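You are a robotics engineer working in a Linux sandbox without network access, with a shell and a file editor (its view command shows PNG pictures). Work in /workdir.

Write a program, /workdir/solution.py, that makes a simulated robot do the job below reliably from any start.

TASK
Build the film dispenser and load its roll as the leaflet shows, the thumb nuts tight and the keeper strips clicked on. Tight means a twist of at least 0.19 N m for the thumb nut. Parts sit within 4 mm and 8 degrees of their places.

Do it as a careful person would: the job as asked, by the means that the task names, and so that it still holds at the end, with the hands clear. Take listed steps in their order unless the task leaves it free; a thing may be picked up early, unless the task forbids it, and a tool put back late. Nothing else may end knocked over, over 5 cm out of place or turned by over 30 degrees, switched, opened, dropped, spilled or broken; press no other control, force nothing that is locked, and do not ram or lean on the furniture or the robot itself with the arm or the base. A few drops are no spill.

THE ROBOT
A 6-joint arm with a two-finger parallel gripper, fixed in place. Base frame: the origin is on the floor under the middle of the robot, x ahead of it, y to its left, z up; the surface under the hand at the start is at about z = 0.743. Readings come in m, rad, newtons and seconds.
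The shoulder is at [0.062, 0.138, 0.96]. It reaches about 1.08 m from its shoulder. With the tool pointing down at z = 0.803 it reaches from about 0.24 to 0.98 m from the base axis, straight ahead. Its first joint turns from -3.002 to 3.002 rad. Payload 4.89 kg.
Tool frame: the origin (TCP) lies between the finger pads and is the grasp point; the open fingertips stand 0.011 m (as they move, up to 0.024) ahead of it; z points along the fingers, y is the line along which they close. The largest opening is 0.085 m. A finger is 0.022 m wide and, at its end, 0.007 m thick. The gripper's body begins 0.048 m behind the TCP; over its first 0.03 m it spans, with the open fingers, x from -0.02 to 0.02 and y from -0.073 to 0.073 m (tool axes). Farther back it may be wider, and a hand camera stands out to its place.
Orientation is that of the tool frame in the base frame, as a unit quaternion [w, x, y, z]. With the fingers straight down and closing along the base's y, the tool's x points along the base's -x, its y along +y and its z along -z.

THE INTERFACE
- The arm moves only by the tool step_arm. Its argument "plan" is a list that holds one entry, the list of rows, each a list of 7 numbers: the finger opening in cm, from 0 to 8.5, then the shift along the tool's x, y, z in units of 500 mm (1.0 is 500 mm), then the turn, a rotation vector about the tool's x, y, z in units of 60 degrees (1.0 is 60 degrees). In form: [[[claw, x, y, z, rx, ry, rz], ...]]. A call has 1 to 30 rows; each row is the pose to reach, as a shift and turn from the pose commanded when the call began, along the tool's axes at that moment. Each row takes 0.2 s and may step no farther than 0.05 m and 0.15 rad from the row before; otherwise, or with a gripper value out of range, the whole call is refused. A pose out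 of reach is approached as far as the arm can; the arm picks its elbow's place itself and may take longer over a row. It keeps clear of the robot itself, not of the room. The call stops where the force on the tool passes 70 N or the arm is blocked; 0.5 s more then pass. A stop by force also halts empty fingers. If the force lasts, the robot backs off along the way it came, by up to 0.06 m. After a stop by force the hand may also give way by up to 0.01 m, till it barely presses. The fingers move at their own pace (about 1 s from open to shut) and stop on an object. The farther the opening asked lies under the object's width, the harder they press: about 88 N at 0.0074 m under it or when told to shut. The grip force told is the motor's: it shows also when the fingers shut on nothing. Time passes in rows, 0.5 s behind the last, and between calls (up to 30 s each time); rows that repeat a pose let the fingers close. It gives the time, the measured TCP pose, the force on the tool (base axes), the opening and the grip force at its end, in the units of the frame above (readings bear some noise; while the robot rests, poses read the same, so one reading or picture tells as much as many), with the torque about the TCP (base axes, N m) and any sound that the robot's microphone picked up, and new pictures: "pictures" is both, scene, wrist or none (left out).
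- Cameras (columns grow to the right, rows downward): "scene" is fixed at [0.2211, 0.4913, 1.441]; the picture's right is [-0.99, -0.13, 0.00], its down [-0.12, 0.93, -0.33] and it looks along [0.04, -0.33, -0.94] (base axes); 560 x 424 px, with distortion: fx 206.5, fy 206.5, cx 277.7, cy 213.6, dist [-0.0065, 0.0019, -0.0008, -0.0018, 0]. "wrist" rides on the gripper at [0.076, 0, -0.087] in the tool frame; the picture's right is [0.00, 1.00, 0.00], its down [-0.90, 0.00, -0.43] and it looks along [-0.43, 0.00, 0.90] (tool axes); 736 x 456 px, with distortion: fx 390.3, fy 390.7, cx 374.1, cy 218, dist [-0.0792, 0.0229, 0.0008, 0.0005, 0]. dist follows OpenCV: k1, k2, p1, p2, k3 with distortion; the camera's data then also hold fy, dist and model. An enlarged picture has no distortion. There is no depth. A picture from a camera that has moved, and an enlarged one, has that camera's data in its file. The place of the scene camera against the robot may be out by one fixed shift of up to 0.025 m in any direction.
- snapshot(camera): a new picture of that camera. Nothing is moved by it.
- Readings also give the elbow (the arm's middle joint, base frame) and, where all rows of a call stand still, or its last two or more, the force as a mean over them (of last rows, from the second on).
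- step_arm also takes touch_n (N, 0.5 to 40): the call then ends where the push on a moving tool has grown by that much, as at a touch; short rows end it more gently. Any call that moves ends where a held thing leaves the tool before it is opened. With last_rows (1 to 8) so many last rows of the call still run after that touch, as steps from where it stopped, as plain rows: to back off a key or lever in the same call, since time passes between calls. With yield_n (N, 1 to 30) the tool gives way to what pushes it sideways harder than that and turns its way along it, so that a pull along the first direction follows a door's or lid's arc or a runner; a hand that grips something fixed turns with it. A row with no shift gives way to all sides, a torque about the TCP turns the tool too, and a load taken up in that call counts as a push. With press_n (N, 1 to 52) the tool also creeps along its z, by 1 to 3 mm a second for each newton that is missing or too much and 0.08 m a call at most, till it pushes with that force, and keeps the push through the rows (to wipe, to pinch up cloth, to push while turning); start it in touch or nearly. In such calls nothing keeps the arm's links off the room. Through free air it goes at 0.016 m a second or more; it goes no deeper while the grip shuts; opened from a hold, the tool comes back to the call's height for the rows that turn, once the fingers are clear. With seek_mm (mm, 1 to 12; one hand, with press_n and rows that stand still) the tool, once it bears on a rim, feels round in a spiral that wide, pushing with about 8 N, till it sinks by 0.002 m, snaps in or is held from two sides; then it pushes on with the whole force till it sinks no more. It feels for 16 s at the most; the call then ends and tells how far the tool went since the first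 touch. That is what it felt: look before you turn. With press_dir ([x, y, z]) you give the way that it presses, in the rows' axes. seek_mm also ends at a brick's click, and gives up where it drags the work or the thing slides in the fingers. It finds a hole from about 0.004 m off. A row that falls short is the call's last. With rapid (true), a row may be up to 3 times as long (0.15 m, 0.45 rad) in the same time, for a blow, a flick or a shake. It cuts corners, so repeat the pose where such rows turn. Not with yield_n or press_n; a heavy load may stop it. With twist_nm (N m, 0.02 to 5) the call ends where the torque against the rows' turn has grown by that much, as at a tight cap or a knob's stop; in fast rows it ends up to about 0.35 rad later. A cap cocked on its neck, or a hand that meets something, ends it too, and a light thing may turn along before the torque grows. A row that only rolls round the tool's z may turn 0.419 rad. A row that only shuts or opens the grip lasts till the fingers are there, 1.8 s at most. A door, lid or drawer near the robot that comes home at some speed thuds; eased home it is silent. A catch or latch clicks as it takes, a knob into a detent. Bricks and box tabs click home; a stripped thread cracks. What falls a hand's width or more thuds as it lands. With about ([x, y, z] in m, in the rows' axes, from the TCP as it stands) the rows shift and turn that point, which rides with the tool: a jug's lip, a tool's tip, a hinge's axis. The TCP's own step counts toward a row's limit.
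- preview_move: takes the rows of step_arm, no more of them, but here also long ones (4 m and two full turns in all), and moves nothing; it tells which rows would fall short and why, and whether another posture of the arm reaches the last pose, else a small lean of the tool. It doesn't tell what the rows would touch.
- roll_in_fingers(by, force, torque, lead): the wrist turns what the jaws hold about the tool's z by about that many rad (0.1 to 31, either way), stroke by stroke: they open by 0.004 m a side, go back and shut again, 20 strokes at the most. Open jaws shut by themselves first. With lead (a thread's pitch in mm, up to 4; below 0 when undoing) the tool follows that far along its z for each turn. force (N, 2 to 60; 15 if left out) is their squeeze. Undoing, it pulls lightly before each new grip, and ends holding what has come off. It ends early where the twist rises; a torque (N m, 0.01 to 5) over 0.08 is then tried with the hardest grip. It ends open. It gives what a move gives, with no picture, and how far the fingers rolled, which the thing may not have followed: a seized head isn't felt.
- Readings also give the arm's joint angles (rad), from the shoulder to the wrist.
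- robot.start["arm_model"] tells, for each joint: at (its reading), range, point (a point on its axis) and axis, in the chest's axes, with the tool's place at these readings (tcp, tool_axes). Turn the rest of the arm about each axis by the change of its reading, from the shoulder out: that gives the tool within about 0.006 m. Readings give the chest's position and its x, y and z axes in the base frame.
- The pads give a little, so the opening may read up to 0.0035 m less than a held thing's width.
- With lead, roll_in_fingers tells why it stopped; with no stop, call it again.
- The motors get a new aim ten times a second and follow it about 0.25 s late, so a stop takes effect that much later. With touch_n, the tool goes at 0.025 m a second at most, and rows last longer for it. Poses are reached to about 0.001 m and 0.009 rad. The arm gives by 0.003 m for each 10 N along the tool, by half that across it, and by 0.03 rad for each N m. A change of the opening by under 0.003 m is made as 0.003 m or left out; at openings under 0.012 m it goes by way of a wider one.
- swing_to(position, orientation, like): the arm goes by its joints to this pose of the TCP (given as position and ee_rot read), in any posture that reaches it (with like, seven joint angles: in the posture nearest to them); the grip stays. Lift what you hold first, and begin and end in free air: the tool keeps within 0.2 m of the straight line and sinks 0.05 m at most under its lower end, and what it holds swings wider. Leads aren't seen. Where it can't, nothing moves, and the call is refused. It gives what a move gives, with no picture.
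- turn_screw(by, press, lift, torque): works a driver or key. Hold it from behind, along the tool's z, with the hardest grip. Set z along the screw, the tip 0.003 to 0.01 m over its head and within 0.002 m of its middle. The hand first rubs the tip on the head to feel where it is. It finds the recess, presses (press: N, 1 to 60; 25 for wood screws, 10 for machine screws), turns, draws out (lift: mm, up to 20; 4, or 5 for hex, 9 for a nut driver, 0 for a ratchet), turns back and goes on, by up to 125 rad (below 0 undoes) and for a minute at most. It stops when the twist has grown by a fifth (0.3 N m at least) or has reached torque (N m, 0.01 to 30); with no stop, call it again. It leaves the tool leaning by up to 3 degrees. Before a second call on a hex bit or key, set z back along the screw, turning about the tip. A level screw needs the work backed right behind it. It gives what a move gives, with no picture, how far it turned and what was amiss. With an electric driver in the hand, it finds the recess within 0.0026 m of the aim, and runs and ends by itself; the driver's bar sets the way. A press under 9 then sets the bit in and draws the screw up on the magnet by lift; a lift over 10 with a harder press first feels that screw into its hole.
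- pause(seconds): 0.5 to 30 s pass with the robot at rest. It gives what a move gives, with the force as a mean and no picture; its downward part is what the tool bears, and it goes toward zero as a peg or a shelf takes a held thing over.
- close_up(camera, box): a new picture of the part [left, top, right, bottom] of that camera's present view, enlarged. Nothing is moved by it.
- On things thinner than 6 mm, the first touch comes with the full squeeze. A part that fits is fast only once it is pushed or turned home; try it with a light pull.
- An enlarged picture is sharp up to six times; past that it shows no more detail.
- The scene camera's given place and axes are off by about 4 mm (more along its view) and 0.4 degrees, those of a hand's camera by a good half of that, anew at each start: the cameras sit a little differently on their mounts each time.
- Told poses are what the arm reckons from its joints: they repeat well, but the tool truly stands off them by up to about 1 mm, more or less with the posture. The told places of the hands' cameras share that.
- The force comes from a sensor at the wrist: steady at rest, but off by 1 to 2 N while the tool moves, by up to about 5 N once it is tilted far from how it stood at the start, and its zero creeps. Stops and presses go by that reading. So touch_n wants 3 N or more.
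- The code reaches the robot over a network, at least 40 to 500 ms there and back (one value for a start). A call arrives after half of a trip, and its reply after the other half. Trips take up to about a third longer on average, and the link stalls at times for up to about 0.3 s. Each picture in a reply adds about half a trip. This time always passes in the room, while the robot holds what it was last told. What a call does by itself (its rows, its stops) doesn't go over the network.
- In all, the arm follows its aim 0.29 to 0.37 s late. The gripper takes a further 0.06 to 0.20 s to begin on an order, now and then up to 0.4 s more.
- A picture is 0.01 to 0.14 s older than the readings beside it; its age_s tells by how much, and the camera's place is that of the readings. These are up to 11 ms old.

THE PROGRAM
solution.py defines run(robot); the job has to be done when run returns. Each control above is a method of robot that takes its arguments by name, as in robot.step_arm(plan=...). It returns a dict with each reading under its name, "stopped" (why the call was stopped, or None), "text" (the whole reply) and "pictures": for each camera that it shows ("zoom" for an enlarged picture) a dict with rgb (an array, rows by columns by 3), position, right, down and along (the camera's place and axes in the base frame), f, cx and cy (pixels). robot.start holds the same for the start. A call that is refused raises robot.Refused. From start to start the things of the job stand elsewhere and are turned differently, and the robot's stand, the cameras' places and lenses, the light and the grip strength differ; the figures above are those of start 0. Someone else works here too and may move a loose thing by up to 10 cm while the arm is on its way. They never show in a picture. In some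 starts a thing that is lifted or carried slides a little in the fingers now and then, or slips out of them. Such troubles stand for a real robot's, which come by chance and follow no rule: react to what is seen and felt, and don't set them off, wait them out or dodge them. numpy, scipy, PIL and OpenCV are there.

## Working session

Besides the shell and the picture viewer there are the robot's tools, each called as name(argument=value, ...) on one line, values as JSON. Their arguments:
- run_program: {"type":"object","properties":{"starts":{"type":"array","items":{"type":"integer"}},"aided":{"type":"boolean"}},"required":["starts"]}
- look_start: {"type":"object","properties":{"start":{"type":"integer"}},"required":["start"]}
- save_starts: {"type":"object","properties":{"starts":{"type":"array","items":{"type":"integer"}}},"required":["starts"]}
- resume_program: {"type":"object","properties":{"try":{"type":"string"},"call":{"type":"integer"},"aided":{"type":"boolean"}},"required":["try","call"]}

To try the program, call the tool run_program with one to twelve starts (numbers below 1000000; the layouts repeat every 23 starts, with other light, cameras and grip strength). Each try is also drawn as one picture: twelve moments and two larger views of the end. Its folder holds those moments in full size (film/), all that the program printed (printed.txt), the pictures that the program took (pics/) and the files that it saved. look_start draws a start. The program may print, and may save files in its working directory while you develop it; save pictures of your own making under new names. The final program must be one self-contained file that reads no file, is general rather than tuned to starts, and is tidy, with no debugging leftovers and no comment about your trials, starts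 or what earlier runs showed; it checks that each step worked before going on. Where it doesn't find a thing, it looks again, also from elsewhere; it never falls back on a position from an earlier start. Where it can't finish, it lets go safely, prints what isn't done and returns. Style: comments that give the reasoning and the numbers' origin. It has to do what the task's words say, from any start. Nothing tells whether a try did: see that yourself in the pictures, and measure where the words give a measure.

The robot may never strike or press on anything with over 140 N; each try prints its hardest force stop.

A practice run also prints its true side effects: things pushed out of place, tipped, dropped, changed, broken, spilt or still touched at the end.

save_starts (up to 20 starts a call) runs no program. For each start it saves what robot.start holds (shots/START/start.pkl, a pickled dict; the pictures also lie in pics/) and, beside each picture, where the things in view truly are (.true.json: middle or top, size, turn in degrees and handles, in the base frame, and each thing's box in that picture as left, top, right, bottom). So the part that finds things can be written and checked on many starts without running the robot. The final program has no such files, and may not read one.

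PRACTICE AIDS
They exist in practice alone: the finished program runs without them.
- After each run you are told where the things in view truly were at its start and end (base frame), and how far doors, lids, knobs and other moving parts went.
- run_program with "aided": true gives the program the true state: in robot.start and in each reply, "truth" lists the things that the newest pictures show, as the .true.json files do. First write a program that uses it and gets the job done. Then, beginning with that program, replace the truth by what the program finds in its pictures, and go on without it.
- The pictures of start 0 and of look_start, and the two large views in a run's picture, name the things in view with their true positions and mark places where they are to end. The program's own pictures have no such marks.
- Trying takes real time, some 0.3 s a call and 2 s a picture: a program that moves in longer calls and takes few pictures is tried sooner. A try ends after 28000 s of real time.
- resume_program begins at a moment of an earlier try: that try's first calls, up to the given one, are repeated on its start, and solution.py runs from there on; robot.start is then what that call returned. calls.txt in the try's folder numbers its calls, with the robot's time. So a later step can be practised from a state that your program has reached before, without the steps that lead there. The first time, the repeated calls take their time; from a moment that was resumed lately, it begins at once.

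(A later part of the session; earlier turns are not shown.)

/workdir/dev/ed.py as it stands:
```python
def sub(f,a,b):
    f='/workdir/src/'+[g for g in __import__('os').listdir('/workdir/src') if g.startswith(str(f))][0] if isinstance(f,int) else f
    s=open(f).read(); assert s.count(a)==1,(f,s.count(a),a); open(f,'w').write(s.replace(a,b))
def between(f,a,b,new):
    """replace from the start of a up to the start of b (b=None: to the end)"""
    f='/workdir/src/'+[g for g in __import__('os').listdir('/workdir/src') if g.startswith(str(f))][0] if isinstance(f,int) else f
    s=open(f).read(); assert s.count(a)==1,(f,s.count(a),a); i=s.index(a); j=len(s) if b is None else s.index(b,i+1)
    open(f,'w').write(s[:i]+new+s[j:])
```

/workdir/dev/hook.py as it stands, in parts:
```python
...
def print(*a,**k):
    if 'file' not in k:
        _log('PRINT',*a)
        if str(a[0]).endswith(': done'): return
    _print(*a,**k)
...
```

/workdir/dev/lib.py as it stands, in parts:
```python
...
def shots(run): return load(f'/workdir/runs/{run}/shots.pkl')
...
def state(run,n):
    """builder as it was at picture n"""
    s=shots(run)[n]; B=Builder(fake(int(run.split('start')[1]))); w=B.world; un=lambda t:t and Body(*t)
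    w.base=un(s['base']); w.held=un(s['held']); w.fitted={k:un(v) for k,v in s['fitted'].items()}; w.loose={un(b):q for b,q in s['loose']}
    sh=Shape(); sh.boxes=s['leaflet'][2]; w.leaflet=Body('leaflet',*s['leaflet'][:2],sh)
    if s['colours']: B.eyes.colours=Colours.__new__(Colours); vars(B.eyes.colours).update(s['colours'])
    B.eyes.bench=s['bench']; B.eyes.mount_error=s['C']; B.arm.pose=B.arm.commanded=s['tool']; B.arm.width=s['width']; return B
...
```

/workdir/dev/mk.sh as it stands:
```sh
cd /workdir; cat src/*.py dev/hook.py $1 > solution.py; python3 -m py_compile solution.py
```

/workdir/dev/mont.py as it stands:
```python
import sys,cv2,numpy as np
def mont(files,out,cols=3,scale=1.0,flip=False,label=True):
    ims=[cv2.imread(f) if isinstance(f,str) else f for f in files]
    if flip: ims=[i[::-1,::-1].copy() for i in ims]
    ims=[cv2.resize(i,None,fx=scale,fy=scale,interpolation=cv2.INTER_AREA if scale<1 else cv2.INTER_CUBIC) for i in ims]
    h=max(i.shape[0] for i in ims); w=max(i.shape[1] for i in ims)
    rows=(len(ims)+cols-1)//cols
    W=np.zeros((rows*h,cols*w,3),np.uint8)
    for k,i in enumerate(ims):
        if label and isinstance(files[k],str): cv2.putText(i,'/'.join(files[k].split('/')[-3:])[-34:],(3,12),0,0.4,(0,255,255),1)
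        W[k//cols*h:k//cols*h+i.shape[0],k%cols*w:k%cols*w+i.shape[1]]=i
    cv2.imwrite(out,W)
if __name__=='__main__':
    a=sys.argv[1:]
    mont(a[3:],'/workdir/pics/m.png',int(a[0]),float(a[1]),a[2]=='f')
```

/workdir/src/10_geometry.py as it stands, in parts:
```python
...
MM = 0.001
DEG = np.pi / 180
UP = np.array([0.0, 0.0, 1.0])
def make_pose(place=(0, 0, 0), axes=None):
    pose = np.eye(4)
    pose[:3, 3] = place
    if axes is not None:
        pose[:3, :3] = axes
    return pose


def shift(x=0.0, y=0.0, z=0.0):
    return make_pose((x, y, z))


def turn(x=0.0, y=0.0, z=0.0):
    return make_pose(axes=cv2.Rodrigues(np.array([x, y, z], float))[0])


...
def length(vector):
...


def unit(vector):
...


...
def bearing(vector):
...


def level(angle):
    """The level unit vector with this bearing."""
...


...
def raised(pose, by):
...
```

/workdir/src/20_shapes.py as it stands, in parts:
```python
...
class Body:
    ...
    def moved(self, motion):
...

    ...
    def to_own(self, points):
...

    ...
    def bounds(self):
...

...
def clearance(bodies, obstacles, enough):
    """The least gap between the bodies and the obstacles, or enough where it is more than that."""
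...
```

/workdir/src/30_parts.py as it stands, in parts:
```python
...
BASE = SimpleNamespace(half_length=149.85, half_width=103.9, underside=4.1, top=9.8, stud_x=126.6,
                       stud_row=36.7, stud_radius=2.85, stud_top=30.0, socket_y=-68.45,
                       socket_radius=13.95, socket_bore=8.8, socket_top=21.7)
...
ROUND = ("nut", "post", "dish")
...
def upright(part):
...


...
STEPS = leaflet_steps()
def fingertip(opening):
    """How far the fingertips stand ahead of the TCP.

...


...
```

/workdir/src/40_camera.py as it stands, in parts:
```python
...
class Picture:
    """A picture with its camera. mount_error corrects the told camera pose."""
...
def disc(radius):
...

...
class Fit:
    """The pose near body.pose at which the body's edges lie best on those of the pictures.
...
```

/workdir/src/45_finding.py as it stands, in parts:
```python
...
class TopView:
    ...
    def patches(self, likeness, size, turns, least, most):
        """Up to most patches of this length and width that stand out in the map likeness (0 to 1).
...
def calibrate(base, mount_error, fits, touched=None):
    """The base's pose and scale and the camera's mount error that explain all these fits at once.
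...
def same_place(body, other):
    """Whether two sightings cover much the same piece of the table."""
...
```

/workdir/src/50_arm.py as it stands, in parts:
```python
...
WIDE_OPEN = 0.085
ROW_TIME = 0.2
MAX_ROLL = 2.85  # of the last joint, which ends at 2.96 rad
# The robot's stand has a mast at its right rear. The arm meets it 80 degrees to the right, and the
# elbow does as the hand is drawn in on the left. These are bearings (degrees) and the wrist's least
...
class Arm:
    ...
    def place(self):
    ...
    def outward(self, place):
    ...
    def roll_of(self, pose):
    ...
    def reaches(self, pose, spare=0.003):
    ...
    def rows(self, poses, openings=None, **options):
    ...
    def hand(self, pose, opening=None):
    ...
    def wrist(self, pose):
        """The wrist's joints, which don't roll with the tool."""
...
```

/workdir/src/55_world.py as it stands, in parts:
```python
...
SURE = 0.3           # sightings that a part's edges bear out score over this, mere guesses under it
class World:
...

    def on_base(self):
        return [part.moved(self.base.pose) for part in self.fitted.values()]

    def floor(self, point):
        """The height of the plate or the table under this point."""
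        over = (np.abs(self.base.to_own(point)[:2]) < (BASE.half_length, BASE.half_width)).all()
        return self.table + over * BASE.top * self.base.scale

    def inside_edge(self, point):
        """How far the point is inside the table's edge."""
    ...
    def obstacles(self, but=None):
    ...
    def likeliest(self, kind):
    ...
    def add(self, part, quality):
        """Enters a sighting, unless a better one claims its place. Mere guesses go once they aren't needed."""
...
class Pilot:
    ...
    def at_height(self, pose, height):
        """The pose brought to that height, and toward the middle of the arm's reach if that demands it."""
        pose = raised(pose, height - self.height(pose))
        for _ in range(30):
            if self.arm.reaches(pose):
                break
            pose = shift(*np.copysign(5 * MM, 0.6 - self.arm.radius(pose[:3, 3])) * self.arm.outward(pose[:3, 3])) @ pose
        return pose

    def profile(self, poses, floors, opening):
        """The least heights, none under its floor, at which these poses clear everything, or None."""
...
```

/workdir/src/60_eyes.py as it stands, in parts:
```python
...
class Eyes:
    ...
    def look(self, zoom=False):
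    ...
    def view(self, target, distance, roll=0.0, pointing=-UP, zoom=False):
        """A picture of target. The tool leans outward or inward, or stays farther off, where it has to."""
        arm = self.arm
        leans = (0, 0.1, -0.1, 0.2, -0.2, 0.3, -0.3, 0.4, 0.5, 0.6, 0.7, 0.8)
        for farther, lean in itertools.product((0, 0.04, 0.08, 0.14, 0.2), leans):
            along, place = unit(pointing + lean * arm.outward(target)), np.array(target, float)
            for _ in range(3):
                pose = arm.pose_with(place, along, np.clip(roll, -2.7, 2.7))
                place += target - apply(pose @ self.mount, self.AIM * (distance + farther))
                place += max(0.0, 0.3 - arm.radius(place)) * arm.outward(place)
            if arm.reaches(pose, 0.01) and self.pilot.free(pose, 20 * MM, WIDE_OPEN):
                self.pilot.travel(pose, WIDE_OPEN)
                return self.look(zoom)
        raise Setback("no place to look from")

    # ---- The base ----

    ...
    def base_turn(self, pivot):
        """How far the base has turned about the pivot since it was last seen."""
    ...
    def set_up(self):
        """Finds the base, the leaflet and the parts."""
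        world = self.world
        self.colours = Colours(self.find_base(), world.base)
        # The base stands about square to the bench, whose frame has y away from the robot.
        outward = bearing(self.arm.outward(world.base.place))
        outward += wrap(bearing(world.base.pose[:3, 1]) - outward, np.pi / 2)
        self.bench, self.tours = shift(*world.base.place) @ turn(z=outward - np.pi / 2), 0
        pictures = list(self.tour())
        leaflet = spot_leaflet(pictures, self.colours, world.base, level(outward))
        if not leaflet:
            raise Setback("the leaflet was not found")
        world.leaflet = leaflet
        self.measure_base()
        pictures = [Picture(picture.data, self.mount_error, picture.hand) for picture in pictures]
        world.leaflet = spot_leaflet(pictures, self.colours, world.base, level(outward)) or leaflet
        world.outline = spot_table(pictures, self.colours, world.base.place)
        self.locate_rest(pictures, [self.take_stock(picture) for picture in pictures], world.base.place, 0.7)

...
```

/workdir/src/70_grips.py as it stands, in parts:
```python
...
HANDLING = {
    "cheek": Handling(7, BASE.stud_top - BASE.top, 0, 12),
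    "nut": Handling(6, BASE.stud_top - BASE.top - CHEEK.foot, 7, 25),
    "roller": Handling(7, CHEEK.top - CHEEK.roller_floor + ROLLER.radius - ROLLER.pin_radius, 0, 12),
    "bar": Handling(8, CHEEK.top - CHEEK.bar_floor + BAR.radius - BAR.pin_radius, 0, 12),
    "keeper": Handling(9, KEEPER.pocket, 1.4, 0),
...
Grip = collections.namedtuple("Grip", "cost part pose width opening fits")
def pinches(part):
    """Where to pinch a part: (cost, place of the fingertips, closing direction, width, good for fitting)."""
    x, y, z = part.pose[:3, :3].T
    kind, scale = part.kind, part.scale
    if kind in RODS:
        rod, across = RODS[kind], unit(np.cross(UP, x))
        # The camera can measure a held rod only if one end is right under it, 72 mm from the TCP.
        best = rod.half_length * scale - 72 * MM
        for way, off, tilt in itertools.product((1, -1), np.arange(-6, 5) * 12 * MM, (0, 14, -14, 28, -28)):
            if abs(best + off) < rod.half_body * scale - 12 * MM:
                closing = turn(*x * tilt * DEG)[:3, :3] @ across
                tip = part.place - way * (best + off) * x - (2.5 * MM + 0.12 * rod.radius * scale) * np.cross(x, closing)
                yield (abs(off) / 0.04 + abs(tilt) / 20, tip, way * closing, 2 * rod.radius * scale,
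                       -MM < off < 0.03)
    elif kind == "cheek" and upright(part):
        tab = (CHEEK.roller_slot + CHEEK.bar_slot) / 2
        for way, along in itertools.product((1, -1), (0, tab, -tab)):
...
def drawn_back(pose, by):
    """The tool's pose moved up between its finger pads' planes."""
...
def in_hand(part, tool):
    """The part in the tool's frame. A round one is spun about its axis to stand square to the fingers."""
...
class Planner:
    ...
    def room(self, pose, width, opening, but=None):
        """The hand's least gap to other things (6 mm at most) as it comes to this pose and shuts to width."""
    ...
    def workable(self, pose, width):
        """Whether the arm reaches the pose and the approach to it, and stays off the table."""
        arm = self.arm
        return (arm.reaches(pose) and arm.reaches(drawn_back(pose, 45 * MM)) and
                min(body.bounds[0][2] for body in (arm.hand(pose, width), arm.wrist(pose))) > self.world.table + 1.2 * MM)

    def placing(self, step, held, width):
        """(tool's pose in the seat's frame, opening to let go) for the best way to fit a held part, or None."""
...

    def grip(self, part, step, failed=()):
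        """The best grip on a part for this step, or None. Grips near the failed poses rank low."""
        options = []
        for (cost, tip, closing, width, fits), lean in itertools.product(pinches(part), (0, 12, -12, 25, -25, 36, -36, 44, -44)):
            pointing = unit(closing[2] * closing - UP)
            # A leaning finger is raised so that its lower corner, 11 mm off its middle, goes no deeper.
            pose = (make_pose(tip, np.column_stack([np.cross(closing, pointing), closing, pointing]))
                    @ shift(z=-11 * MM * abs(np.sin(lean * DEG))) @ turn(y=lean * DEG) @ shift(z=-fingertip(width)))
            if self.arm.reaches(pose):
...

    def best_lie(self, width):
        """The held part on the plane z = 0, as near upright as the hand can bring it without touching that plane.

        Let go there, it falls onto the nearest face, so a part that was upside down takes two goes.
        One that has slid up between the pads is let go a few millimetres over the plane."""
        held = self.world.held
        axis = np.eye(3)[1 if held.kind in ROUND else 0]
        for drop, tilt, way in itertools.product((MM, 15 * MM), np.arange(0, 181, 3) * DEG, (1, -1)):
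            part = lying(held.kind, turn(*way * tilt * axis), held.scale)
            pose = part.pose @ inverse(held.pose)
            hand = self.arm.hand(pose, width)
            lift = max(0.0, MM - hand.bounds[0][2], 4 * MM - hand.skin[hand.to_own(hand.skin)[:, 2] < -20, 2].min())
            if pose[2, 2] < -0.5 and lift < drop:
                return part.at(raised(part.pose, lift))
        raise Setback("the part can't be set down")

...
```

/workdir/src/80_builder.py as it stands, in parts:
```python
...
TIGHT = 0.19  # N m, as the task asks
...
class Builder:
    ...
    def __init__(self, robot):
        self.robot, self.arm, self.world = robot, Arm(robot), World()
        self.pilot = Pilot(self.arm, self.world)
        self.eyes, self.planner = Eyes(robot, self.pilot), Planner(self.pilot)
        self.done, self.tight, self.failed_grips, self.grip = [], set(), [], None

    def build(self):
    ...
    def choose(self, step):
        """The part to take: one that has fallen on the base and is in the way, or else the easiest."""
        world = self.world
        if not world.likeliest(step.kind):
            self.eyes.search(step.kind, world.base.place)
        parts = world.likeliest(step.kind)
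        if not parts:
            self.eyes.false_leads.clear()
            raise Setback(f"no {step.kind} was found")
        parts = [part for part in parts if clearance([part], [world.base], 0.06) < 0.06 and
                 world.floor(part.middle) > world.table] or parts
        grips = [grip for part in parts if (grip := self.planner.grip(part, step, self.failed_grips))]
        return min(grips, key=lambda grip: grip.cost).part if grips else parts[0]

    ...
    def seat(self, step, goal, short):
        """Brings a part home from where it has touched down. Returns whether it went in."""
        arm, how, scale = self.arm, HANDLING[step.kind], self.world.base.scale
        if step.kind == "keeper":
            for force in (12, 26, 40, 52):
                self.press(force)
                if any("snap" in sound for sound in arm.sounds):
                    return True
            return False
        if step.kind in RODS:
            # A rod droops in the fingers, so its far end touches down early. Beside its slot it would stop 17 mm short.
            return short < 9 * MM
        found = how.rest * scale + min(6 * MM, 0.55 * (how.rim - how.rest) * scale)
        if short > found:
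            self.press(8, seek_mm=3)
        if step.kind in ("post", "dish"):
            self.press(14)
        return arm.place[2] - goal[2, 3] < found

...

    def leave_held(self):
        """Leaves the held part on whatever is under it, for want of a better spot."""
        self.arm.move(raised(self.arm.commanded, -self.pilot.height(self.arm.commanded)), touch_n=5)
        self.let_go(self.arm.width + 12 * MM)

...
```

```bash
cd /workdir; cat src/00_head.py src/10_geometry.py src/40_camera.py; awk 'length>120' src/*.py | wc -l
```

```text
"""Builds the film dispenser as its leaflet shows and loads the roll."""

import collections
import contextlib
import copy
import functools
import itertools
from types import SimpleNamespace

import cv2
import numpy as np
from numpy.linalg import inv as inverse
from scipy.optimize import least_squares
from scipy.spatial import cKDTree
from scipy.spatial.transform import Rotation


# --------------------------------------------------------------------------
# Geometry. A pose is a 4 x 4 matrix in the robot's base frame, in metres.
# --------------------------------------------------------------------------

MM = 0.001
DEG = np.pi / 180
UP = np.array([0.0, 0.0, 1.0])


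def make_pose(place=(0, 0, 0), axes=None):
    pose = np.eye(4)
    pose[:3, 3] = place
    if axes is not None:
        pose[:3, :3] = axes
    return pose


def shift(x=0.0, y=0.0, z=0.0):
    return make_pose((x, y, z))


def turn(x=0.0, y=0.0, z=0.0):
    return make_pose(axes=cv2.Rodrigues(np.array([x, y, z], float))[0])


def nudge(change):
    """The pose of a change given as three shifts and a rotation vector."""
    return shift(*change[:3]) @ turn(*change[3:6])


def apply(pose, points):
    return np.asarray(points, float) @ pose[:3, :3].T + pose[:3, 3]


def rotation_vector(pose):
    return Rotation.from_matrix(pose[:3, :3]).as_rotvec()


def length(vector):
    return np.linalg.norm(vector, axis=-1)


def unit(vector):
    vector = np.asarray(vector, float)
    return vector / (length(vector)[..., None] + 1e-12)


def wrap(angle, period=2 * np.pi):
    return (angle + period / 2) % period - period / 2


def bearing(vector):
    return np.arctan2(vector[1], vector[0])


def level(angle):
    """The level unit vector with this bearing."""
    return np.array([np.cos(angle), np.sin(angle), 0.0])


def turn_onto(start, goal):
    """The least rotation that takes one direction to another."""
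    axis = np.cross(start, goal)
    return turn(*unit(axis) * np.arctan2(length(axis), np.dot(start, goal)))


def turned_about(pose, point, rotation):
    return shift(*point) @ rotation @ shift(*-np.asarray(point)) @ pose


def raised(pose, by):
    return shift(z=by) @ pose


# --------------------------------------------------------------------------
# Pictures, and fitting a body's edges to them.
# --------------------------------------------------------------------------

class Picture:
    """A picture with its camera. mount_error corrects the told camera pose."""

    def __init__(self, data, mount_error=np.eye(4), hand=()):
        self.data, self.rgb = data, np.asarray(data["rgb"])
        axes = np.column_stack([data["right"], data["down"], data["along"]])
        self.told = make_pose(data["position"], Rotation.from_matrix(axes).as_matrix())
        self.pose = self.told @ mount_error
        self.focal = np.array([data["f"], data.get("fy", data["f"])], float)
        # The camera's data count from the picture's corner, OpenCV from the first pixel's middle.
        self.centre = np.array([data["cx"], data["cy"]], float) - 0.5
        self.dist = np.array(data.get("dist", np.zeros(5)), float)
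        self.size = np.array(self.rgb.shape[1::-1])
        self.hand = list(hand)
        self._slopes = {}

    def showing(self, *layers):
        """The same view with these layers for its colours."""
        twin = copy.copy(self)
        twin.rgb, twin._slopes = np.dstack(layers), {}
        return twin

    @property
    def eye(self):
        return self.pose[:3, 3]

    def to_pixels(self, in_camera):
        depth = np.maximum(in_camera[..., 2], 1e-3)
        # Far outside the picture the distortion polynomial means nothing.
        x, y = np.clip(in_camera[..., 0] / depth, -2, 2), np.clip(in_camera[..., 1] / depth, -2, 2)
        k1, k2, p1, p2, k3 = self.dist
        r2 = x * x + y * y
        gain = 1 + r2 * (k1 + r2 * (k2 + r2 * k3))
        bent = np.stack([x * gain + 2 * p1 * x * y + p2 * (r2 + 2 * x * x),
                         y * gain + 2 * p2 * x * y + p1 * (r2 + 2 * y * y)], -1)
        return bent * self.focal + self.centre

    def project(self, points):
        return self.to_pixels(apply(inverse(self.pose), points))

    def rays(self, pixels):
        pixels = np.asarray(pixels, float)
        bent = ((pixels - self.centre) / self.focal).reshape(-1, 1, 2)
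        flat = cv2.undistortPoints(bent, np.eye(3), self.dist).reshape(pixels.shape)
        return np.concatenate([flat, np.ones_like(flat[..., :1])], -1) @ self.pose[:3, :3].T

    def on_level(self, pixels, height):
        rays = self.rays(pixels)
        return self.eye + rays * (height - self.eye[2]) / np.minimum(rays[..., 2:], -1e-3)

    def contains(self, pixels, border=0):
        return ((pixels >= border) & (pixels <= self.size - 1 - border)).all(-1)

    def shows(self, points, others=(), border=4):
        """Which points are in the picture and not behind the hand or the other bodies."""
        seen = self.contains(self.project(points), border)
        for body in [*self.hand, *others]:
            if seen.any():
                seen[seen] = ~body.shape.hides(body.to_own(points[seen]), body.to_own(self.eye), 0.8)
        return seen

    def silhouette(self, bodies, grown=0):
        """The pixels that these bodies cover, grown by so many pixels."""
        mask = np.zeros(self.rgb.shape[:2], np.uint8)
        for body in bodies:
            for skin in skins_of(body.shape):
                in_camera = apply(inverse(self.pose), body.to_world(skin))
                pixels = self.to_pixels(in_camera[in_camera[:, 2] > 0.01]).round().astype(np.int32)
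                if len(pixels):
                    cv2.fillConvexPoly(mask, cv2.convexHull(pixels), 1)
        return cv2.dilate(mask, disc(grown))

    def hand_mask(self):
        return self.silhouette(self.hand, 4)

    def slopes(self, shrink):
        """Colour gradients of the picture, shrunk that many times, and the size of their grain.

        They are taken of the logarithm, so that an edge counts alike in light and in shade."""
        if shrink not in self._slopes:
            image = np.log(self.rgb.astype(np.float32) + 25)
            image = cv2.GaussianBlur(image, (0, 0), 0.7 * shrink)[::shrink, ::shrink]
            across, down = (cv2.Scharr(image, -1, *order, scale=1 / 32) for order in ((1, 0), (0, 1)))
            self._slopes[shrink] = across, down, float(np.median(length(across[::3, ::3])))
        return self._slopes[shrink]


def disc(radius):
    return cv2.getStructuringElement(cv2.MORPH_ELLIPSE, (2 * int(radius) + 1,) * 2)


def sample(image, pixels):
    return cv2.remap(image, pixels.astype(np.float32), None, cv2.INTER_LINEAR, borderMode=cv2.BORDER_REPLICATE)


class EdgeProbe:
    """A body's visible edge points in one picture, with the picture's edges beside each.

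    offsets (pixels along the normal) and strengths (0 to 1) list the likeliest edges per point;
    rates tells how each point moves along its normal as the body shifts and turns in frame."""

    def __init__(self, body, frame, picture, others, shrink, reach):
        self.picture, self.shrink = picture, shrink
        self.pixel = max(body.distance(picture.eye), 0.08) / picture.focal[0]
        eye = body.to_own(picture.eye)
        points, directions = body.shape.edge_points(eye, min(5 * self.pixel / body.scale * np.sqrt(shrink), 4.0))
        keep = ~body.shape.hides(points, eye, -0.15)
        facing = keep.sum()
        keep[keep] = picture.shows(body.to_world(points[keep]), others, 3 * shrink)
        self.share_seen = keep.sum() / max(facing, 1)
        self.points = points[keep]
        self.pixels = picture.project(body.to_world(self.points))
        tangents = unit(picture.project(body.to_world(self.points + 0.1 * directions[keep])) - self.pixels)
        self.normals = tangents[:, ::-1] * (1, -1)
        in_frame = apply(inverse(frame), body.to_world(self.points))
        moved = [picture.project(apply(frame @ nudge(1e-5 * change), in_frame)) for change in np.eye(6)]
        self.rates = np.column_stack([((m - self.pixels) * self.normals).sum(1) / 1e-5 for m in moved])
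        self.offsets = self.strengths = np.zeros((0, 6))
        if keep.any():
            self._find_edges(tangents, shrink, reach)

    def _find_edges(self, tangents, shrink, reach):
        across, down, grain = self.picture.slopes(shrink)
        line = self.pixels[:, None] / shrink + np.arange(-reach, reach + 1)[:, None] * self.normals[:, None]
        gx, gy = (np.mean([sample(slope, line + side * tangents[:, None]) for side in (-1.5, 0, 1.5)], 0)
                  for slope in (across, down))
        nx, ny = self.normals[:, 0, None, None], self.normals[:, 1, None, None]
        steep, askew = length(gx * nx + gy * ny), length(gx * ny - gy * nx)
        before, peak, after = steep[:, :-2], steep[:, 1:-1], steep[:, 2:]
        clear = np.maximum(peak - 2 * askew[:, 1:-1] - grain, 0)
        strength = clear / (clear + 0.02) * ((peak > before) & (peak >= after))
        offset = np.arange(1 - reach, reach) + 0.5 * (after - before) / np.maximum(2 * peak - before - after, 1e-6)
        best = np.argsort(-strength, 1)[:, :6]
        self.strengths = np.take_along_axis(strength, best, 1)
        self.offsets = np.take_along_axis(offset, best, 1) * shrink * (self.strengths > 0)

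    def matches(self, within):
        """The points that have an edge within so many pixels, and that edge's offset."""
        near = self.strengths * (np.abs(self.offsets) < within)
        best = near.argmax(1)[:, None]
        return np.take_along_axis(near, best, 1)[:, 0] > 0.2, np.take_along_axis(self.offsets, best, 1)[:, 0]


class Fit:
    """The pose near body.pose at which the body's edges lie best on those of the pictures.

    spread gives the doubt about that pose along and about the axes of frame, by default the
    body's own (m, rad; 0 holds it fixed). Many trial poses are weighed on shrunk pictures, so
    that a neighbouring edge can't trap the search, and the best is refined on ever finer ones.
    The riders move with the body and lend it their edges; the others only hide edges.
    support is the share of the visible edge points that end right on an edge; it tells which of
    two fits is better. presence counts those that end near one; it tells whether the body is there."""

    def __init__(self, body, pictures, spread, others=(), frame=None, riders=()):
        spread, frame = np.asarray(spread, float), body.pose if frame is None else frame

        def probe(motion, shrinks, reach):
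            group = [member.moved(motion) for member in (body, *riders)]
            return [EdgeProbe(member, frame, picture, [*others, *(b for b in group if b is not member)], shrink, reach)
                    for member in group for picture, shrink in zip(pictures, shrinks)]

        motion, total, whole = np.eye(4), np.zeros(6), np.ones(len(pictures), int)
        moves = [length(p.rates * spread) for p in probe(motion, whole, 4)]
        doubt = np.array([np.percentile(np.concatenate([[1.0], *moves[k::len(pictures)]]), 80)
                          for k in range(len(pictures))])
        # The search covers 2.5 times the doubt in at most 24 pixels of the shrunk picture.
        shrinks = 2 ** np.clip(np.ceil(np.log2(np.maximum(doubt, 0.1) * 2.5 / 24)), 0, 3).astype(int)
        reach = int(np.clip(max(doubt / shrinks) * 2.5, 6, 24))
        for stage in range(int(np.log2(shrinks.max())) + 3):
            probes = probe(motion, shrinks, reach)
            if sum(len(p.points) for p in probes) < 8:
                break
            total += self._best_step(probes, spread, total, reach, search=stage == 0)
            motion = frame @ nudge(total * spread) @ inverse(frame)
            shrinks, reach = np.maximum(shrinks // (2 if stage else 1), 1), 6
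        self.body, self.change, self.probes = body.moved(motion), total * spread, probe(motion, whole, 6)
        # Edges are rounded by some tenths of a millimetre, which shows in enlarged pictures.
        found = [np.concatenate([p.matches(max(pixels, slack / p.pixel))[0] for p in self.probes])
                 for pixels, slack in ((1.2, 0.35 * MM), (2.5, 1.2 * MM))]
        self.support, self.presence = np.mean(found, 1) if len(found[0]) >= 8 else (0.0, 0.0)
        self.count = len(found[0])
        self.share_seen = max(p.share_seen for p in self.probes[:len(pictures)])

    @staticmethod
    def _best_step(probes, spread, so_far, reach, search):
        """The change of pose, in units of spread, that the probes' edges favour."""
        rates = np.vstack([p.rates / p.shrink for p in probes]) * spread
        offsets = np.vstack([p.offsets / p.shrink for p in probes]).astype(np.float32)
        strengths = np.vstack([p.strengths for p in probes]).astype(np.float32)
        if search:
            thin = slice(None, None, len(rates) // 300 + 1)
            rates, offsets, strengths = rates[thin], offsets[thin], strengths[thin]
        # Neighbouring points err alike, so all of them count as 60 independent ones at most.
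        weight, no_edge = min(1.0, 60 / len(rates)), 0.15

        def weigh(steps, blur):
            miss = offsets - (steps @ rates.T).astype(np.float32)[..., None]
            pull = strengths * np.exp(-0.5 * (miss / np.float32(blur)) ** 2)
            likelihood = pull.sum(-1) + no_edge
            merit = weight * np.log(pull.max(-1) + no_edge).sum(-1) - 0.5 * ((steps + so_far) ** 2).sum(-1)
            return merit, pull / likelihood[..., None]

        steps, blurs = np.zeros((1, 6)), [2.0, 1.5, 1.0, 1.0, 0.8, 0.8]
        if search:
            trials = np.random.default_rng(0).normal(size=(1200, 6)) * (spread > 0)
            blurs = np.geomspace(max(reach / 7, 1.5), 0.9, 8)
            steps = np.vstack([steps, trials[np.argsort(-weigh(trials, blurs[0])[0])[:40]]])
        for blur in blurs:
            share = weigh(steps, blur)[1] * weight / blur ** 2
            stiffness = (rates.T * share.sum(-1)[:, None]) @ rates + np.eye(6)
            steps = np.linalg.solve(stiffness, ((share * offsets).sum(-1) @ rates - so_far)[..., None])[..., 0]
        return steps[weigh(steps, blurs[-1])[0].argmax()]


19
```

```bash
cd /workdir; cat src/20_shapes.py; grep -n '.\{121,\}' src/*.py
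```

```text
# --------------------------------------------------------------------------
# Shapes. A shape lists the edges that a camera can see and the solids that
# hide other edges.
# --------------------------------------------------------------------------

class Shape:
    def __init__(self):
        self.lines = []      # (from, to)
        self.rings = []      # (centre, axis number, radius)
        self.flanks = []     # (foot, axis number, radius, length): outlines of cylinders
        self.boxes = []      # (low corner, high corner)
        self.tubes = []      # (foot, axis number, radius, length, bore radius)

    def line(self, *corners):
        self.lines += [(np.array(a, float), np.array(b, float)) for a, b in zip(corners, corners[1:])]

    def ring(self, centre, axis, radius):
        self.rings.append((np.array(centre, float), axis, radius))

    def box(self, low, high):
        self.boxes.append((np.minimum(low, high).astype(float), np.maximum(low, high).astype(float)))

    def tube(self, foot, axis, radius, size, bore=0.0):
        self.tubes.append((np.array(foot, float), axis, radius, size, bore))
        self.flanks.append((np.array(foot, float), axis, radius, size))

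    def frame(self, x0, x1, y0, y1, z):
        self.line((x0, y0, z), (x1, y0, z), (x1, y1, z), (x0, y1, z), (x0, y0, z))

    def edge_points(self, eye, spacing):
        """Points along all edges as seen from eye, and the edges' directions there."""
        lines = list(self.lines)
        for foot, axis, radius, size in self.flanks:
            along = np.eye(3)[axis]
            toward = (eye - foot) * (1 - along)
            near = radius / max(length(toward), 1e-9)
            if near < 0.5:
                for side in (-1, 1):
                    out = near * unit(toward) + side * np.sqrt(1 - near ** 2) * np.cross(along, unit(toward))
                    lines.append((foot + radius * out, foot + radius * out + size * along))
        points, directions = [], []
        for a, b in lines:
            count = max(1, int(length(b - a) / spacing))
            points.append(a + np.outer((np.arange(count) + 0.5) / count, b - a))
            directions.append(np.tile(unit(b - a), (count, 1)))
        for centre, axis, radius in self.rings:
            angles = np.linspace(0, 2 * np.pi, max(10, int(2 * np.pi * radius / spacing)), endpoint=False)
            u, v = np.eye(3)[(axis + 1) % 3], np.eye(3)[(axis + 2) % 3]
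            points.append(centre + radius * (np.outer(np.cos(angles), u) + np.outer(np.sin(angles), v)))
            directions.append(np.outer(-np.sin(angles), u) + np.outer(np.cos(angles), v))
        return np.vstack(points), np.vstack(directions)

    def hides(self, points, eye, margin):
        """Which points lie behind the solids, these being swollen by margin."""
        ray = eye - points
        ray[np.abs(ray) < 1e-9] = 1e-9
        hidden = np.zeros(len(points), bool)
        for low, high in self.boxes:
            a, b = (low - margin - points) / ray, (high + margin - points) / ray
            hidden |= np.maximum(np.minimum(a, b).max(1), 0) < np.minimum(np.maximum(a, b).min(1), 1)
        for foot, axis, radius, size, bore in self.tubes:
            start = points - foot
            a, b = (-margin - start[:, axis]) / ray[:, axis], (size + margin - start[:, axis]) / ray[:, axis]
            p, d = np.delete(start, axis, 1), np.delete(ray, axis, 1)
            nearest = -(p * d).sum(1) / (d * d).sum(1)
            miss = length(p + nearest[:, None] * d)
            outer = np.sqrt(np.maximum((radius + margin) ** 2 - miss ** 2, 0)) / length(d)
            enter = np.maximum(np.maximum(np.minimum(a, b), nearest - outer), 0)
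            leave = np.minimum(np.minimum(np.maximum(a, b), nearest + outer), 1)
            through = enter < leave
            if bore > max(margin, 0):
                inner = np.sqrt(np.maximum((bore - margin) ** 2 - miss ** 2, 0)) / length(d)
                through &= (enter < nearest - inner) | (leave > nearest + inner)
            hidden |= through
        return hidden

    def distance(self, points):
        """How far the points are from the nearest solid, below zero inside it."""
        beyond = [np.maximum(low - points, points - high) for low, high in self.boxes]
        for foot, axis, radius, size, bore in self.tubes:
            offset = points - foot
            out, along = length(np.delete(offset, axis, -1)), offset[..., axis]
            beyond.append(np.stack([np.maximum(out - radius, (bore or -radius) - out),
                                    np.maximum(-along, along - size)], -1))
        return np.min([length(np.maximum(gaps, 0)) + np.minimum(gaps.max(-1), 0) for gaps in beyond], 0)


def skins_of(shape):
    """For each solid, points spread over its surface: 4 mm apart, more on large solids."""
    def steps(a, b, spacing):
        return np.linspace(a, b, int(np.ceil((b - a) / spacing)) + 1)

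    skins = []
    for low, high in shape.boxes:
        spacing = max(4.0, np.median(high - low) / 6)
        grid = np.stack(np.meshgrid(*(steps(a, b, spacing) for a, b in zip(low, high))), -1).reshape(-1, 3)
        skins.append(grid[((grid == low) | (grid == high)).any(1)])
    for foot, axis, radius, size, bore in shape.tubes:
        spacing, points = max(4.0, radius / 4), []
        circles = [(radius, at) for at in steps(0, size, spacing)]
        circles += [(r, at) for r in steps(bore, radius, spacing)[:-1] for at in (0, size)]
        for r, at in circles:
            angles = np.linspace(0, 2 * np.pi, 4 * int(np.pi * r / spacing / 2 + 1), endpoint=False)
            circle = np.column_stack([np.full(len(angles), at), r * np.cos(angles), r * np.sin(angles)])
            points.append(foot + np.roll(circle, axis, 1))
        skins.append(np.vstack(points))
    return skins


class Body:
    """A shape at a pose; scale is the length in metres of one unit of the shape."""

    def __init__(self, kind, pose, scale, shape=None):
        self.kind, self.pose, self.scale = kind, pose, scale
        self.shape = shape or SHAPES[kind]

    @property
    def place(self):
        return self.pose[:3, 3]

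    def at(self, pose):
        return Body(self.kind, pose, self.scale, self.shape)

    def moved(self, motion):
        return self.at(motion @ self.pose)

    def to_world(self, points):
        return apply(self.pose, np.asarray(points, float) * self.scale)

    def to_own(self, points):
        return apply(inverse(self.pose), points) / self.scale

    def distance(self, points):
        return self.shape.distance(self.to_own(points)) * self.scale

    def skin(self):
        return self.to_world(np.vstack(skins_of(self.shape)))

    def bounds(self):
        return self.skin.min(0), self.skin.max(0)

    @property
    def middle(self):
        return np.mean(self.bounds, 0)

    @property
    def level_frame(self):
        return shift(*self.middle) @ turn(z=bearing(self.pose[:3, 0]))


class Cloud:
    """An obstacle of which only some points are known."""

    def __init__(self, points):
        self.skin, self.tree = points, cKDTree(points)
        self.bounds = points.min(0), points.max(0)

    def distance(self, points):
        return self.tree.query(points)[0]


def clearance(bodies, obstacles, enough):
    """The least gap between the bodies and the obstacles, or enough where it is more than that."""
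    gap = enough
    for pair in itertools.product(bodies, obstacles):
        for one, other in (pair, pair[::-1]):
            low, high = other.bounds[0] - enough, other.bounds[1] + enough
            if (one.bounds[1] > low).all() and (one.bounds[0] < high).all():
                near = one.skin[((one.skin > low) & (one.skin < high)).all(1)]
                if len(near):
                    gap = min(gap, other.distance(near).min())
    return gap


src/30_parts.py:162:        """Whether the part is in its seat, well within the task's 4 mm and 8 degrees. A nut may still be up on its stud."""
src/45_finding.py:200:    plain = cv2.erode(plate, disc(2 + 4 * MM / pixel)) > cv2.dilate(known | covered | picture.hand_mask, disc(2 * MM / pixel))
src/45_finding.py:264:    scores = {k: np.sqrt(fit.count) * (fit.support + fit.presence - 0.5) * (0.75 if k else 1) for k, fit in fits.items()}
src/45_finding.py:318:    return [(score, raised(place, -tall / 2)) for score, place in view.patches(likeness, (long, wide), turns, least, most)]
src/55_world.py:94:            pose = shift(*np.copysign(5 * MM, 0.6 - self.arm.radius(pose[:3, 3])) * self.arm.outward(pose[:3, 3])) @ pose
src/55_world.py:123:            heights = self.profile(poses, [low if world.held else max(low, self.height(pose)) for pose in poses], opening)
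src/60_eyes.py:72:        pictures = [self.view(world.base.middle, distance, roll * DEG, unit(lean * arm.outward(world.base.place) - UP), True)
src/60_eyes.py:73:                    for distance, roll, lean in ((0.42, 0, 0), (0.3, 85, 0), (0.28, 155, 0), (0.22, 0, 0.25), (0.3, -85, 0))
src/60_eyes.py:78:            fits.append(Fit(base, [Picture(picture.data, error, picture.hand)], (5 * MM, 5 * MM, 7 * MM, 0.006, 0.006, 0.01)))
src/60_eyes.py:185:            refuted = quality <= SURE and any(same_place(part, lead) for lead in self.false_leads if lead.kind == part.kind)
src/60_eyes.py:296:        others = [world.base, *(part.moved(world.base.pose) for name, part in world.fitted.items() if name != step.name)]
src/70_grips.py:37:                tip = part.place - way * (best + off) * x - (2.5 * MM + 0.12 * rod.radius * scale) * np.cross(x, closing)
src/70_grips.py:93:        hands = [self.arm.hand(drawn_back(pose, by), wide) for by, wide in ((15 * MM, opening), (0, opening), (0, width))]
src/70_grips.py:100:                min(body.bounds[0][2] for body in (arm.hand(pose, width), arm.wrist(pose))) > self.world.table + 1.2 * MM)
src/70_grips.py:118:        for (cost, tip, closing, width, fits), lean in itertools.product(pinches(part), (0, 12, -12, 25, -25, 36, -36, 44, -44)):
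src/70_grips.py:130:                cost += sum(1.5 * np.exp(-length(pose[:3, 3] - other[:3, 3]) / 0.02 - length(pose[:3, 1] - other[:3, 1]))
src/70_grips.py:137:            tight, opening = min((max(0.0, 4 * MM - self.room(grip.pose, grip.width, opening, part)) / MM + narrow, opening)
src/70_grips.py:167:        spots = [arm.shoulder * (1, 1, 0) + radius * level(bearing(arm.outward(arm.place)) + swing * DEG) + world.table * UP
src/70_grips.py:169:        spots = sorted((spot for spot in spots if world.inside_edge(spot) > 0.07), key=lambda spot: length(spot - arm.place))
```

```bash
cd /workdir; cat > /tmp/e.py <<'E'
exec(open('/workdir/dev/ed.py').read())
sub('/workdir/src/00_head.py','''"""Builds the film dispenser as its leaflet shows and loads the roll."""
''','''"""Builds the film dispenser as its leaflet shows and loads the roll.

The order is: two cheeks, four thumb nuts, two rollers, two bars, two keeper strips, the film roll,
the post and the dish. Each part is found by its colour in the wrist camera's pictures and measured
by fitting a model's edges to them. It is then held over its seat, where part and seat are measured
in one picture, and lowered till it touches. A step counts once a picture shows the part in its
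seat; a nut must also have been felt to be tight, and a keeper heard to click. A step that goes
wrong is begun anew with a fresh look.
"""
''')
sub(30,'''        """Whether the part is in its seat, well within the task's 4 mm and 8 degrees. A nut may still be up on its stud."""''',
'''        """Whether the part is seated, well within the task's 4 mm and 8 degrees. A nut may still be up on its stud."""''')
sub(45,'''    plain = cv2.erode(plate, disc(2 + 4 * MM / pixel)) > cv2.dilate(known | covered | picture.hand_mask, disc(2 * MM / pixel))
''','''    known = cv2.dilate(known | covered | picture.hand_mask, disc(2 * MM / pixel))
    plain = cv2.erode(plate, disc(2 + 4 * MM / pixel)) > known
''')
sub(45,'''    scores = {k: np.sqrt(fit.count) * (fit.support + fit.presence - 0.5) * (0.75 if k else 1) for k, fit in fits.items()}
''','''    scores = {k: np.sqrt(fit.count) * (fit.support + fit.presence - 0.5) * (0.75 if k else 1)
              for k, fit in fits.items()}
''')
sub(45,'''    return [(score, raised(place, -tall / 2)) for score, place in view.patches(likeness, (long, wide), turns, least, most)]
''','''    patches = view.patches(likeness, (long, wide), turns, least, most)
    return [(score, raised(place, -tall / 2)) for score, place in patches]
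''')
sub(55,'''        pose = raised(pose, height - self.height(pose))
        for _ in range(30):
            if self.arm.reaches(pose):
                break
            pose = shift(*np.copysign(5 * MM, 0.6 - self.arm.radius(pose[:3, 3])) * self.arm.outward(pose[:3, 3])) @ pose
''','''        arm, pose = self.arm, raised(pose, height - self.height(pose))
        for _ in range(30):
            if arm.reaches(pose):
                break
            pose = shift(*np.copysign(5 * MM, 0.6 - arm.radius(pose[:3, 3])) * arm.outward(pose[:3, 3])) @ pose
''')
sub(55,'''            heights = self.profile(poses, [low if world.held else max(low, self.height(pose)) for pose in poses], opening)
''','''            floors = [low if world.held else max(low, self.height(pose)) for pose in poses]
            heights = self.profile(poses, floors, opening)
''')
sub(60,'''        pictures = [self.view(world.base.middle, distance, roll * DEG, unit(lean * arm.outward(world.base.place) - UP), True)
                    for distance, roll, lean in ((0.42, 0, 0), (0.3, 85, 0), (0.28, 155, 0), (0.22, 0, 0.25), (0.3, -85, 0))
                    if roll < 90 or arm.radius(world.base.place) < 0.8]
''','''        middle, views = world.base.middle, ((0.42, 0, 0), (0.3, 85, 0), (0.28, 155, 0), (0.22, 0, 0.25), (0.3, -85, 0))
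        pictures = [self.view(middle, distance, roll * DEG, unit(lean * arm.outward(middle) - UP), zoom=True)
                    for distance, roll, lean in views if roll < 90 or arm.radius(middle) < 0.8]
''')
sub(60,'''            fits.append(Fit(base, [Picture(picture.data, error, picture.hand)], (5 * MM, 5 * MM, 7 * MM, 0.006, 0.006, 0.01)))
            base, error = calibrate(base, error, fits)
        fits = [Fit(base, [Picture(picture.data, error, picture.hand)], (MM, MM, MM, 0.002, 0.002, 0.003))
                for picture in pictures]
''','''            fits.append(Fit(base, [picture.remounted(error)], (5 * MM, 5 * MM, 7 * MM, 0.006, 0.006, 0.01)))
            base, error = calibrate(base, error, fits)
        fits = [Fit(base, [picture.remounted(error)], (MM, MM, MM, 0.002, 0.002, 0.003)) for picture in pictures]
''')
sub(60,'''[Picture(picture.data, self.mount_error, picture.hand) for picture in pictures]''','''[picture.remounted(self.mount_error) for picture in pictures]''')
sub(40,'''    def showing(self, *layers):''','''    def remounted(self, mount_error):
        return Picture(self.data, mount_error, self.hand)

    def showing(self, *layers):''')
sub(60,'''            refuted = quality <= SURE and any(same_place(part, lead) for lead in self.false_leads if lead.kind == part.kind)
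            if world.inside_edge(part.middle) > -0.05 and not refuted and (
                    part.kind == sought or world.floor(part.middle) == world.table):
                world.add(part, quality)
''','''            if world.inside_edge(part.middle) < -0.05 or (world.over_plate(part.middle) and part.kind != sought):
                continue
            if quality > SURE or not any(lead.kind == part.kind and same_place(part, lead) for lead in self.false_leads):
                world.add(part, quality)
''')
sub(60,'''if quality > SURE or not any(lead.kind == part.kind and same_place(part, lead) for lead in self.false_leads):''',
'''if quality > SURE or not any(same_place(part, lead) for lead in self.false_leads if lead.kind == part.kind):''')
sub(55,'''    def floor(self, point):
        """The height of the plate or the table under this point."""
        over = (np.abs(self.base.to_own(point)[:2]) < (BASE.half_length, BASE.half_width)).all()
        return self.table + over * BASE.top * self.base.scale
''','''    def over_plate(self, point):
        return (np.abs(self.base.to_own(point)[:2]) < (BASE.half_length, BASE.half_width)).all()

    def floor(self, point):
        """The height of the plate or the table under this point."""
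        return self.table + self.over_plate(point) * BASE.top * self.base.scale
''')
sub(55,'''    def on_base(self):
        return [part.moved(self.base.pose) for part in self.fitted.values()]
''','''    def on_base(self, but=None):
        return [part.moved(self.base.pose) for name, part in self.fitted.items() if name != but]
''')
sub(60,'''        others = [world.base, *(part.moved(world.base.pose) for name, part in world.fitted.items() if name != step.name)]
''','''        others = [world.base, *world.on_base(but=step.name)]
''')
sub(80,'''        parts = [part for part in parts if clearance([part], [world.base], 0.06) < 0.06 and
                 world.floor(part.middle) > world.table] or parts
''','''        parts = [part for part in parts if world.over_plate(part.middle)] or parts
''')
sub(70,'''                tip = part.place - way * (best + off) * x - (2.5 * MM + 0.12 * rod.radius * scale) * np.cross(x, closing)
                yield (abs(off) / 0.04 + abs(tilt) / 20, tip, way * closing, 2 * rod.radius * scale,
                       -MM < off < 0.03)
''','''                tip = part.place - way * (best + off) * x - past_axis * np.cross(x, closing)
                yield abs(off) / 0.04 + abs(tilt) / 20, tip, way * closing, 2 * rod.radius * scale, -MM < off < 0.03
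''')
sub(70,'''        best = rod.half_length * scale - 72 * MM
''','''        best, past_axis = rod.half_length * scale - 72 * MM, 2.5 * MM + 0.12 * rod.radius * scale
''')
sub(70,'''        hands = [self.arm.hand(drawn_back(pose, by), wide) for by, wide in ((15 * MM, opening), (0, opening), (0, width))]
        return clearance([*hands, self.arm.wrist(pose)], self.world.obstacles(but), 6 * MM)
''','''        arm = self.arm
        hands = [arm.hand(drawn_back(pose, 15 * MM), opening), arm.hand(pose, opening), arm.hand(pose, width)]
        return clearance([*hands, arm.wrist(pose)], self.world.obstacles(but), 6 * MM)
''')
sub(70,'''        return (arm.reaches(pose) and arm.reaches(drawn_back(pose, 45 * MM)) and
                min(body.bounds[0][2] for body in (arm.hand(pose, width), arm.wrist(pose))) > self.world.table + 1.2 * MM)
''','''        return arm.reaches(pose) and arm.reaches(drawn_back(pose, 45 * MM)) and all(
            body.bounds[0][2] > self.world.table + 1.2 * MM for body in (arm.hand(pose, width), arm.wrist(pose)))
''')
between(70,'    def grip(self, part, step, failed=()):','    def best_lie(','''    def grips(self, part, failed):
        """The grips on a part that the arm reaches. Those near the failed poses cost more."""
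        leans = np.array([0, 12, -12, 25, -25, 36, -36, 44, -44])
        for (cost, tip, closing, width, fits), lean in itertools.product(pinches(part), leans):
            pointing = unit(closing[2] * closing - UP)
            # A leaning finger is raised so that its lower corner, 11 mm off its middle, goes no deeper.
            pose = (make_pose(tip, np.column_stack([np.cross(closing, pointing), closing, pointing]))
                    @ shift(z=-11 * MM * abs(np.sin(lean * DEG))) @ turn(y=lean * DEG) @ shift(z=-fingertip(width)))
            if not self.arm.reaches(pose):
                continue
            if part.kind in ROUND and not upright(part):
                # The nearer to its top side it is taken, the farther the hand can turn it up.
                cost += 10 * (1 + pose[:3, 2] @ part.pose[:3, 2])
            else:
                cost += (lean / 20) ** 2 + abs(lean) / 20
            cost += 0.15 * abs(self.arm.roll_of(pose))
            for other in failed:
                cost += 1.5 * np.exp(-length(pose[:3, 3] - other[:3, 3]) / 0.02 - length(pose[:3, 1] - other[:3, 1]))
            yield Grip(cost, part, pose, width, None, fits and abs(lean) <= HANDLING[part.kind].lean)

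    def approach(self, grip):
        """(cost, opening) of the best way into a grip. Wide fingers forgive errors, but they need room."""
        ways = []
        for cost, gap in ((1, 6 * MM), (0.3, 11 * MM), (0, 18 * MM)):
            opening = min(grip.width + gap, WIDE_OPEN)
            if not ways or self.workable(grip.pose, opening):
                ways.append((cost + max(0.0, 4 - self.room(grip.pose, grip.width, opening, grip.part) / MM), opening))
        return min(ways)

    def grip(self, part, step, failed=()):
        """The best grip on a part for this step, or None."""
        best, regripping = Grip(30, *[None] * 5), 4
        for grip in sorted(self.grips(part, failed), key=lambda grip: grip.cost):
            if grip.cost + regripping * (not grip.fits) >= best.cost or not self.workable(grip.pose, grip.width):
                continue
            cost, opening = self.approach(grip)
            if grip.cost + cost < best.cost:
                fits = grip.fits and self.placing(step, in_hand(part, grip.pose), grip.width) is not None
                grip = grip._replace(cost=grip.cost + cost + regripping * (not fits), opening=opening, fits=fits)
                best = min(best, grip, key=lambda grip: grip.cost)
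        return best if best.part else None

''')
sub(70,'leans = np.array([0, 12, -12, 25, -25, 36, -36, 44, -44])','leans = (0, 12, -12, 25, -25, 36, -36, 44, -44)')
sub(70,'''        spots = [arm.shoulder * (1, 1, 0) + radius * level(bearing(arm.outward(arm.place)) + swing * DEG) + world.table * UP
                 for radius in np.arange(0.45, 0.87, 0.04) for swing in range(-90, 91, 3)]
        spots = sorted((spot for spot in spots if world.inside_edge(spot) > 0.07), key=lambda spot: length(spot - arm.place))
''','''        hub, ahead = np.array([*arm.shoulder[:2], world.table]), bearing(arm.outward(arm.place))
        spots = [spot for radius in np.arange(0.45, 0.87, 0.04) for swing in range(-90, 91, 3)
                 if world.inside_edge(spot := hub + radius * level(ahead + swing * DEG)) > 0.07]
        spots.sort(key=lambda spot: length(spot - arm.place))
''')
sub(80,'''        self.done, self.tight, self.failed_grips, self.grip = [], set(), [], None
''','''        self.done, self.tight, self.failed_grips = [], set(), []
        self.grip, self.extra_press = None, 0
''')
between(80,'''        arm = self.arm
        height, force, twists, steps_past_mark''','    def leave_held(','''        arm = self.arm
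        height, force, twists, steps_past_mark = arm.place[2], 0.35 * arm.grip_force, [0.0, 0.0], 0
        while steps_past_mark <= 4 and len(twists) < 26 and arm.squeezing and arm.place[2] > height - 6 * MM:
            arm.rows([arm.commanded @ turn(z=4 * DEG)] * 4, press_n=min(force + self.extra_press, HARDEST_PRESS))
            twists.append(arm.twist)
            if steps_past_mark or np.mean(twists[-3:]) > 1.15 * TIGHT:
                steps_past_mark += 1
            if self.eyes.base_turn(seat.pose) > 1.5 * DEG:
                if steps_past_mark or force + self.extra_press >= HARDEST_PRESS:
                    break
                self.extra_press += 10
        return steps_past_mark > 0

''')
sub(80,'for force in (12, 26, 40, 52):','for force in (12, 26, 40, HARDEST_PRESS):')
sub(50,'''ROW_TIME = 0.2
''','''ROW_TIME = 0.2
HARDEST_PRESS = 52  # N, the most that step_arm takes
''')
E
python3 /tmp/e.py; grep -n '.\{121,\}' src/*.py; cat src/*.py > /tmp/s.py; python3 - <<'E'
import ast,re,collections
s=open('/tmp/s.py').read(); t=ast.parse(s)
names=[n.name for n in ast.walk(t) if isinstance(n,(ast.FunctionDef,ast.ClassDef))]+[x.id for n in t.body if isinstance(n,ast.Assign) for x in ast.walk(n) if isinstance(x,ast.Name) and isinstance(x.ctx,ast.Store)]
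names+=[n.attr for n in ast.walk(t) if isinstance(n,ast.Attribute) and isinstance(n.ctx,ast.Store)]+[k.arg for n in ast.walk(t) if isinstance(n,ast.Call) and getattr(n.func,'id','')=='SimpleNamespace' for k in n.keywords]
print([n for n in set(names) if len(re.findall(r'\b'+n+r'\b',s))<2])
for f in ast.walk(t):
    if isinstance(f,ast.FunctionDef):
        st={x.id for x in ast.walk(f) if isinstance(x,ast.Name) and isinstance(x.ctx,ast.Store)}|{a.arg for a in f.args.args}
        ld={x.id for x in ast.walk(f) if isinstance(x,ast.Name) and isinstance(x.ctx,ast.Load)}
        if st-ld-{'_'}: print(f.name,st-ld-{'_'})
E
```

```text
['turn_onto', 'run']
```

```bash
cd /workdir; cat > /tmp/e.py <<'E'
exec(open('/workdir/dev/ed.py').read())
between(10,'def turn_onto','def turned_about','')
E
python3 /tmp/e.py; sh dev/mk.sh; cat > /tmp/a.py <<'E'
exec(open('/workdir/dev/lib.py').read())
run='042_start240'; ns=list(shots(run)); n=min(k for k in ns if k>500)
B=state(run,n); w=B.world; pl=B.planner; arm=B.arm
for nm in ('rear bar','left keeper','dish'):
    step=[s for s in STEPS if s.name==nm][0]
    for p in w.likeliest(step.kind):
        g=pl.grip(p,step); print(nm,g.cost,g.fits,g.opening)
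E
python3 /tmp/a.py
```

```text
rear bar 0.12867255041580405 True 0.03192136059037326
left keeper 0.2102752004905074 True 0.03307188625899915
left keeper 0.14197514184014237 True 0.03307188625899915
dish 1.0143171594112694 True 0.02322147187215249
```

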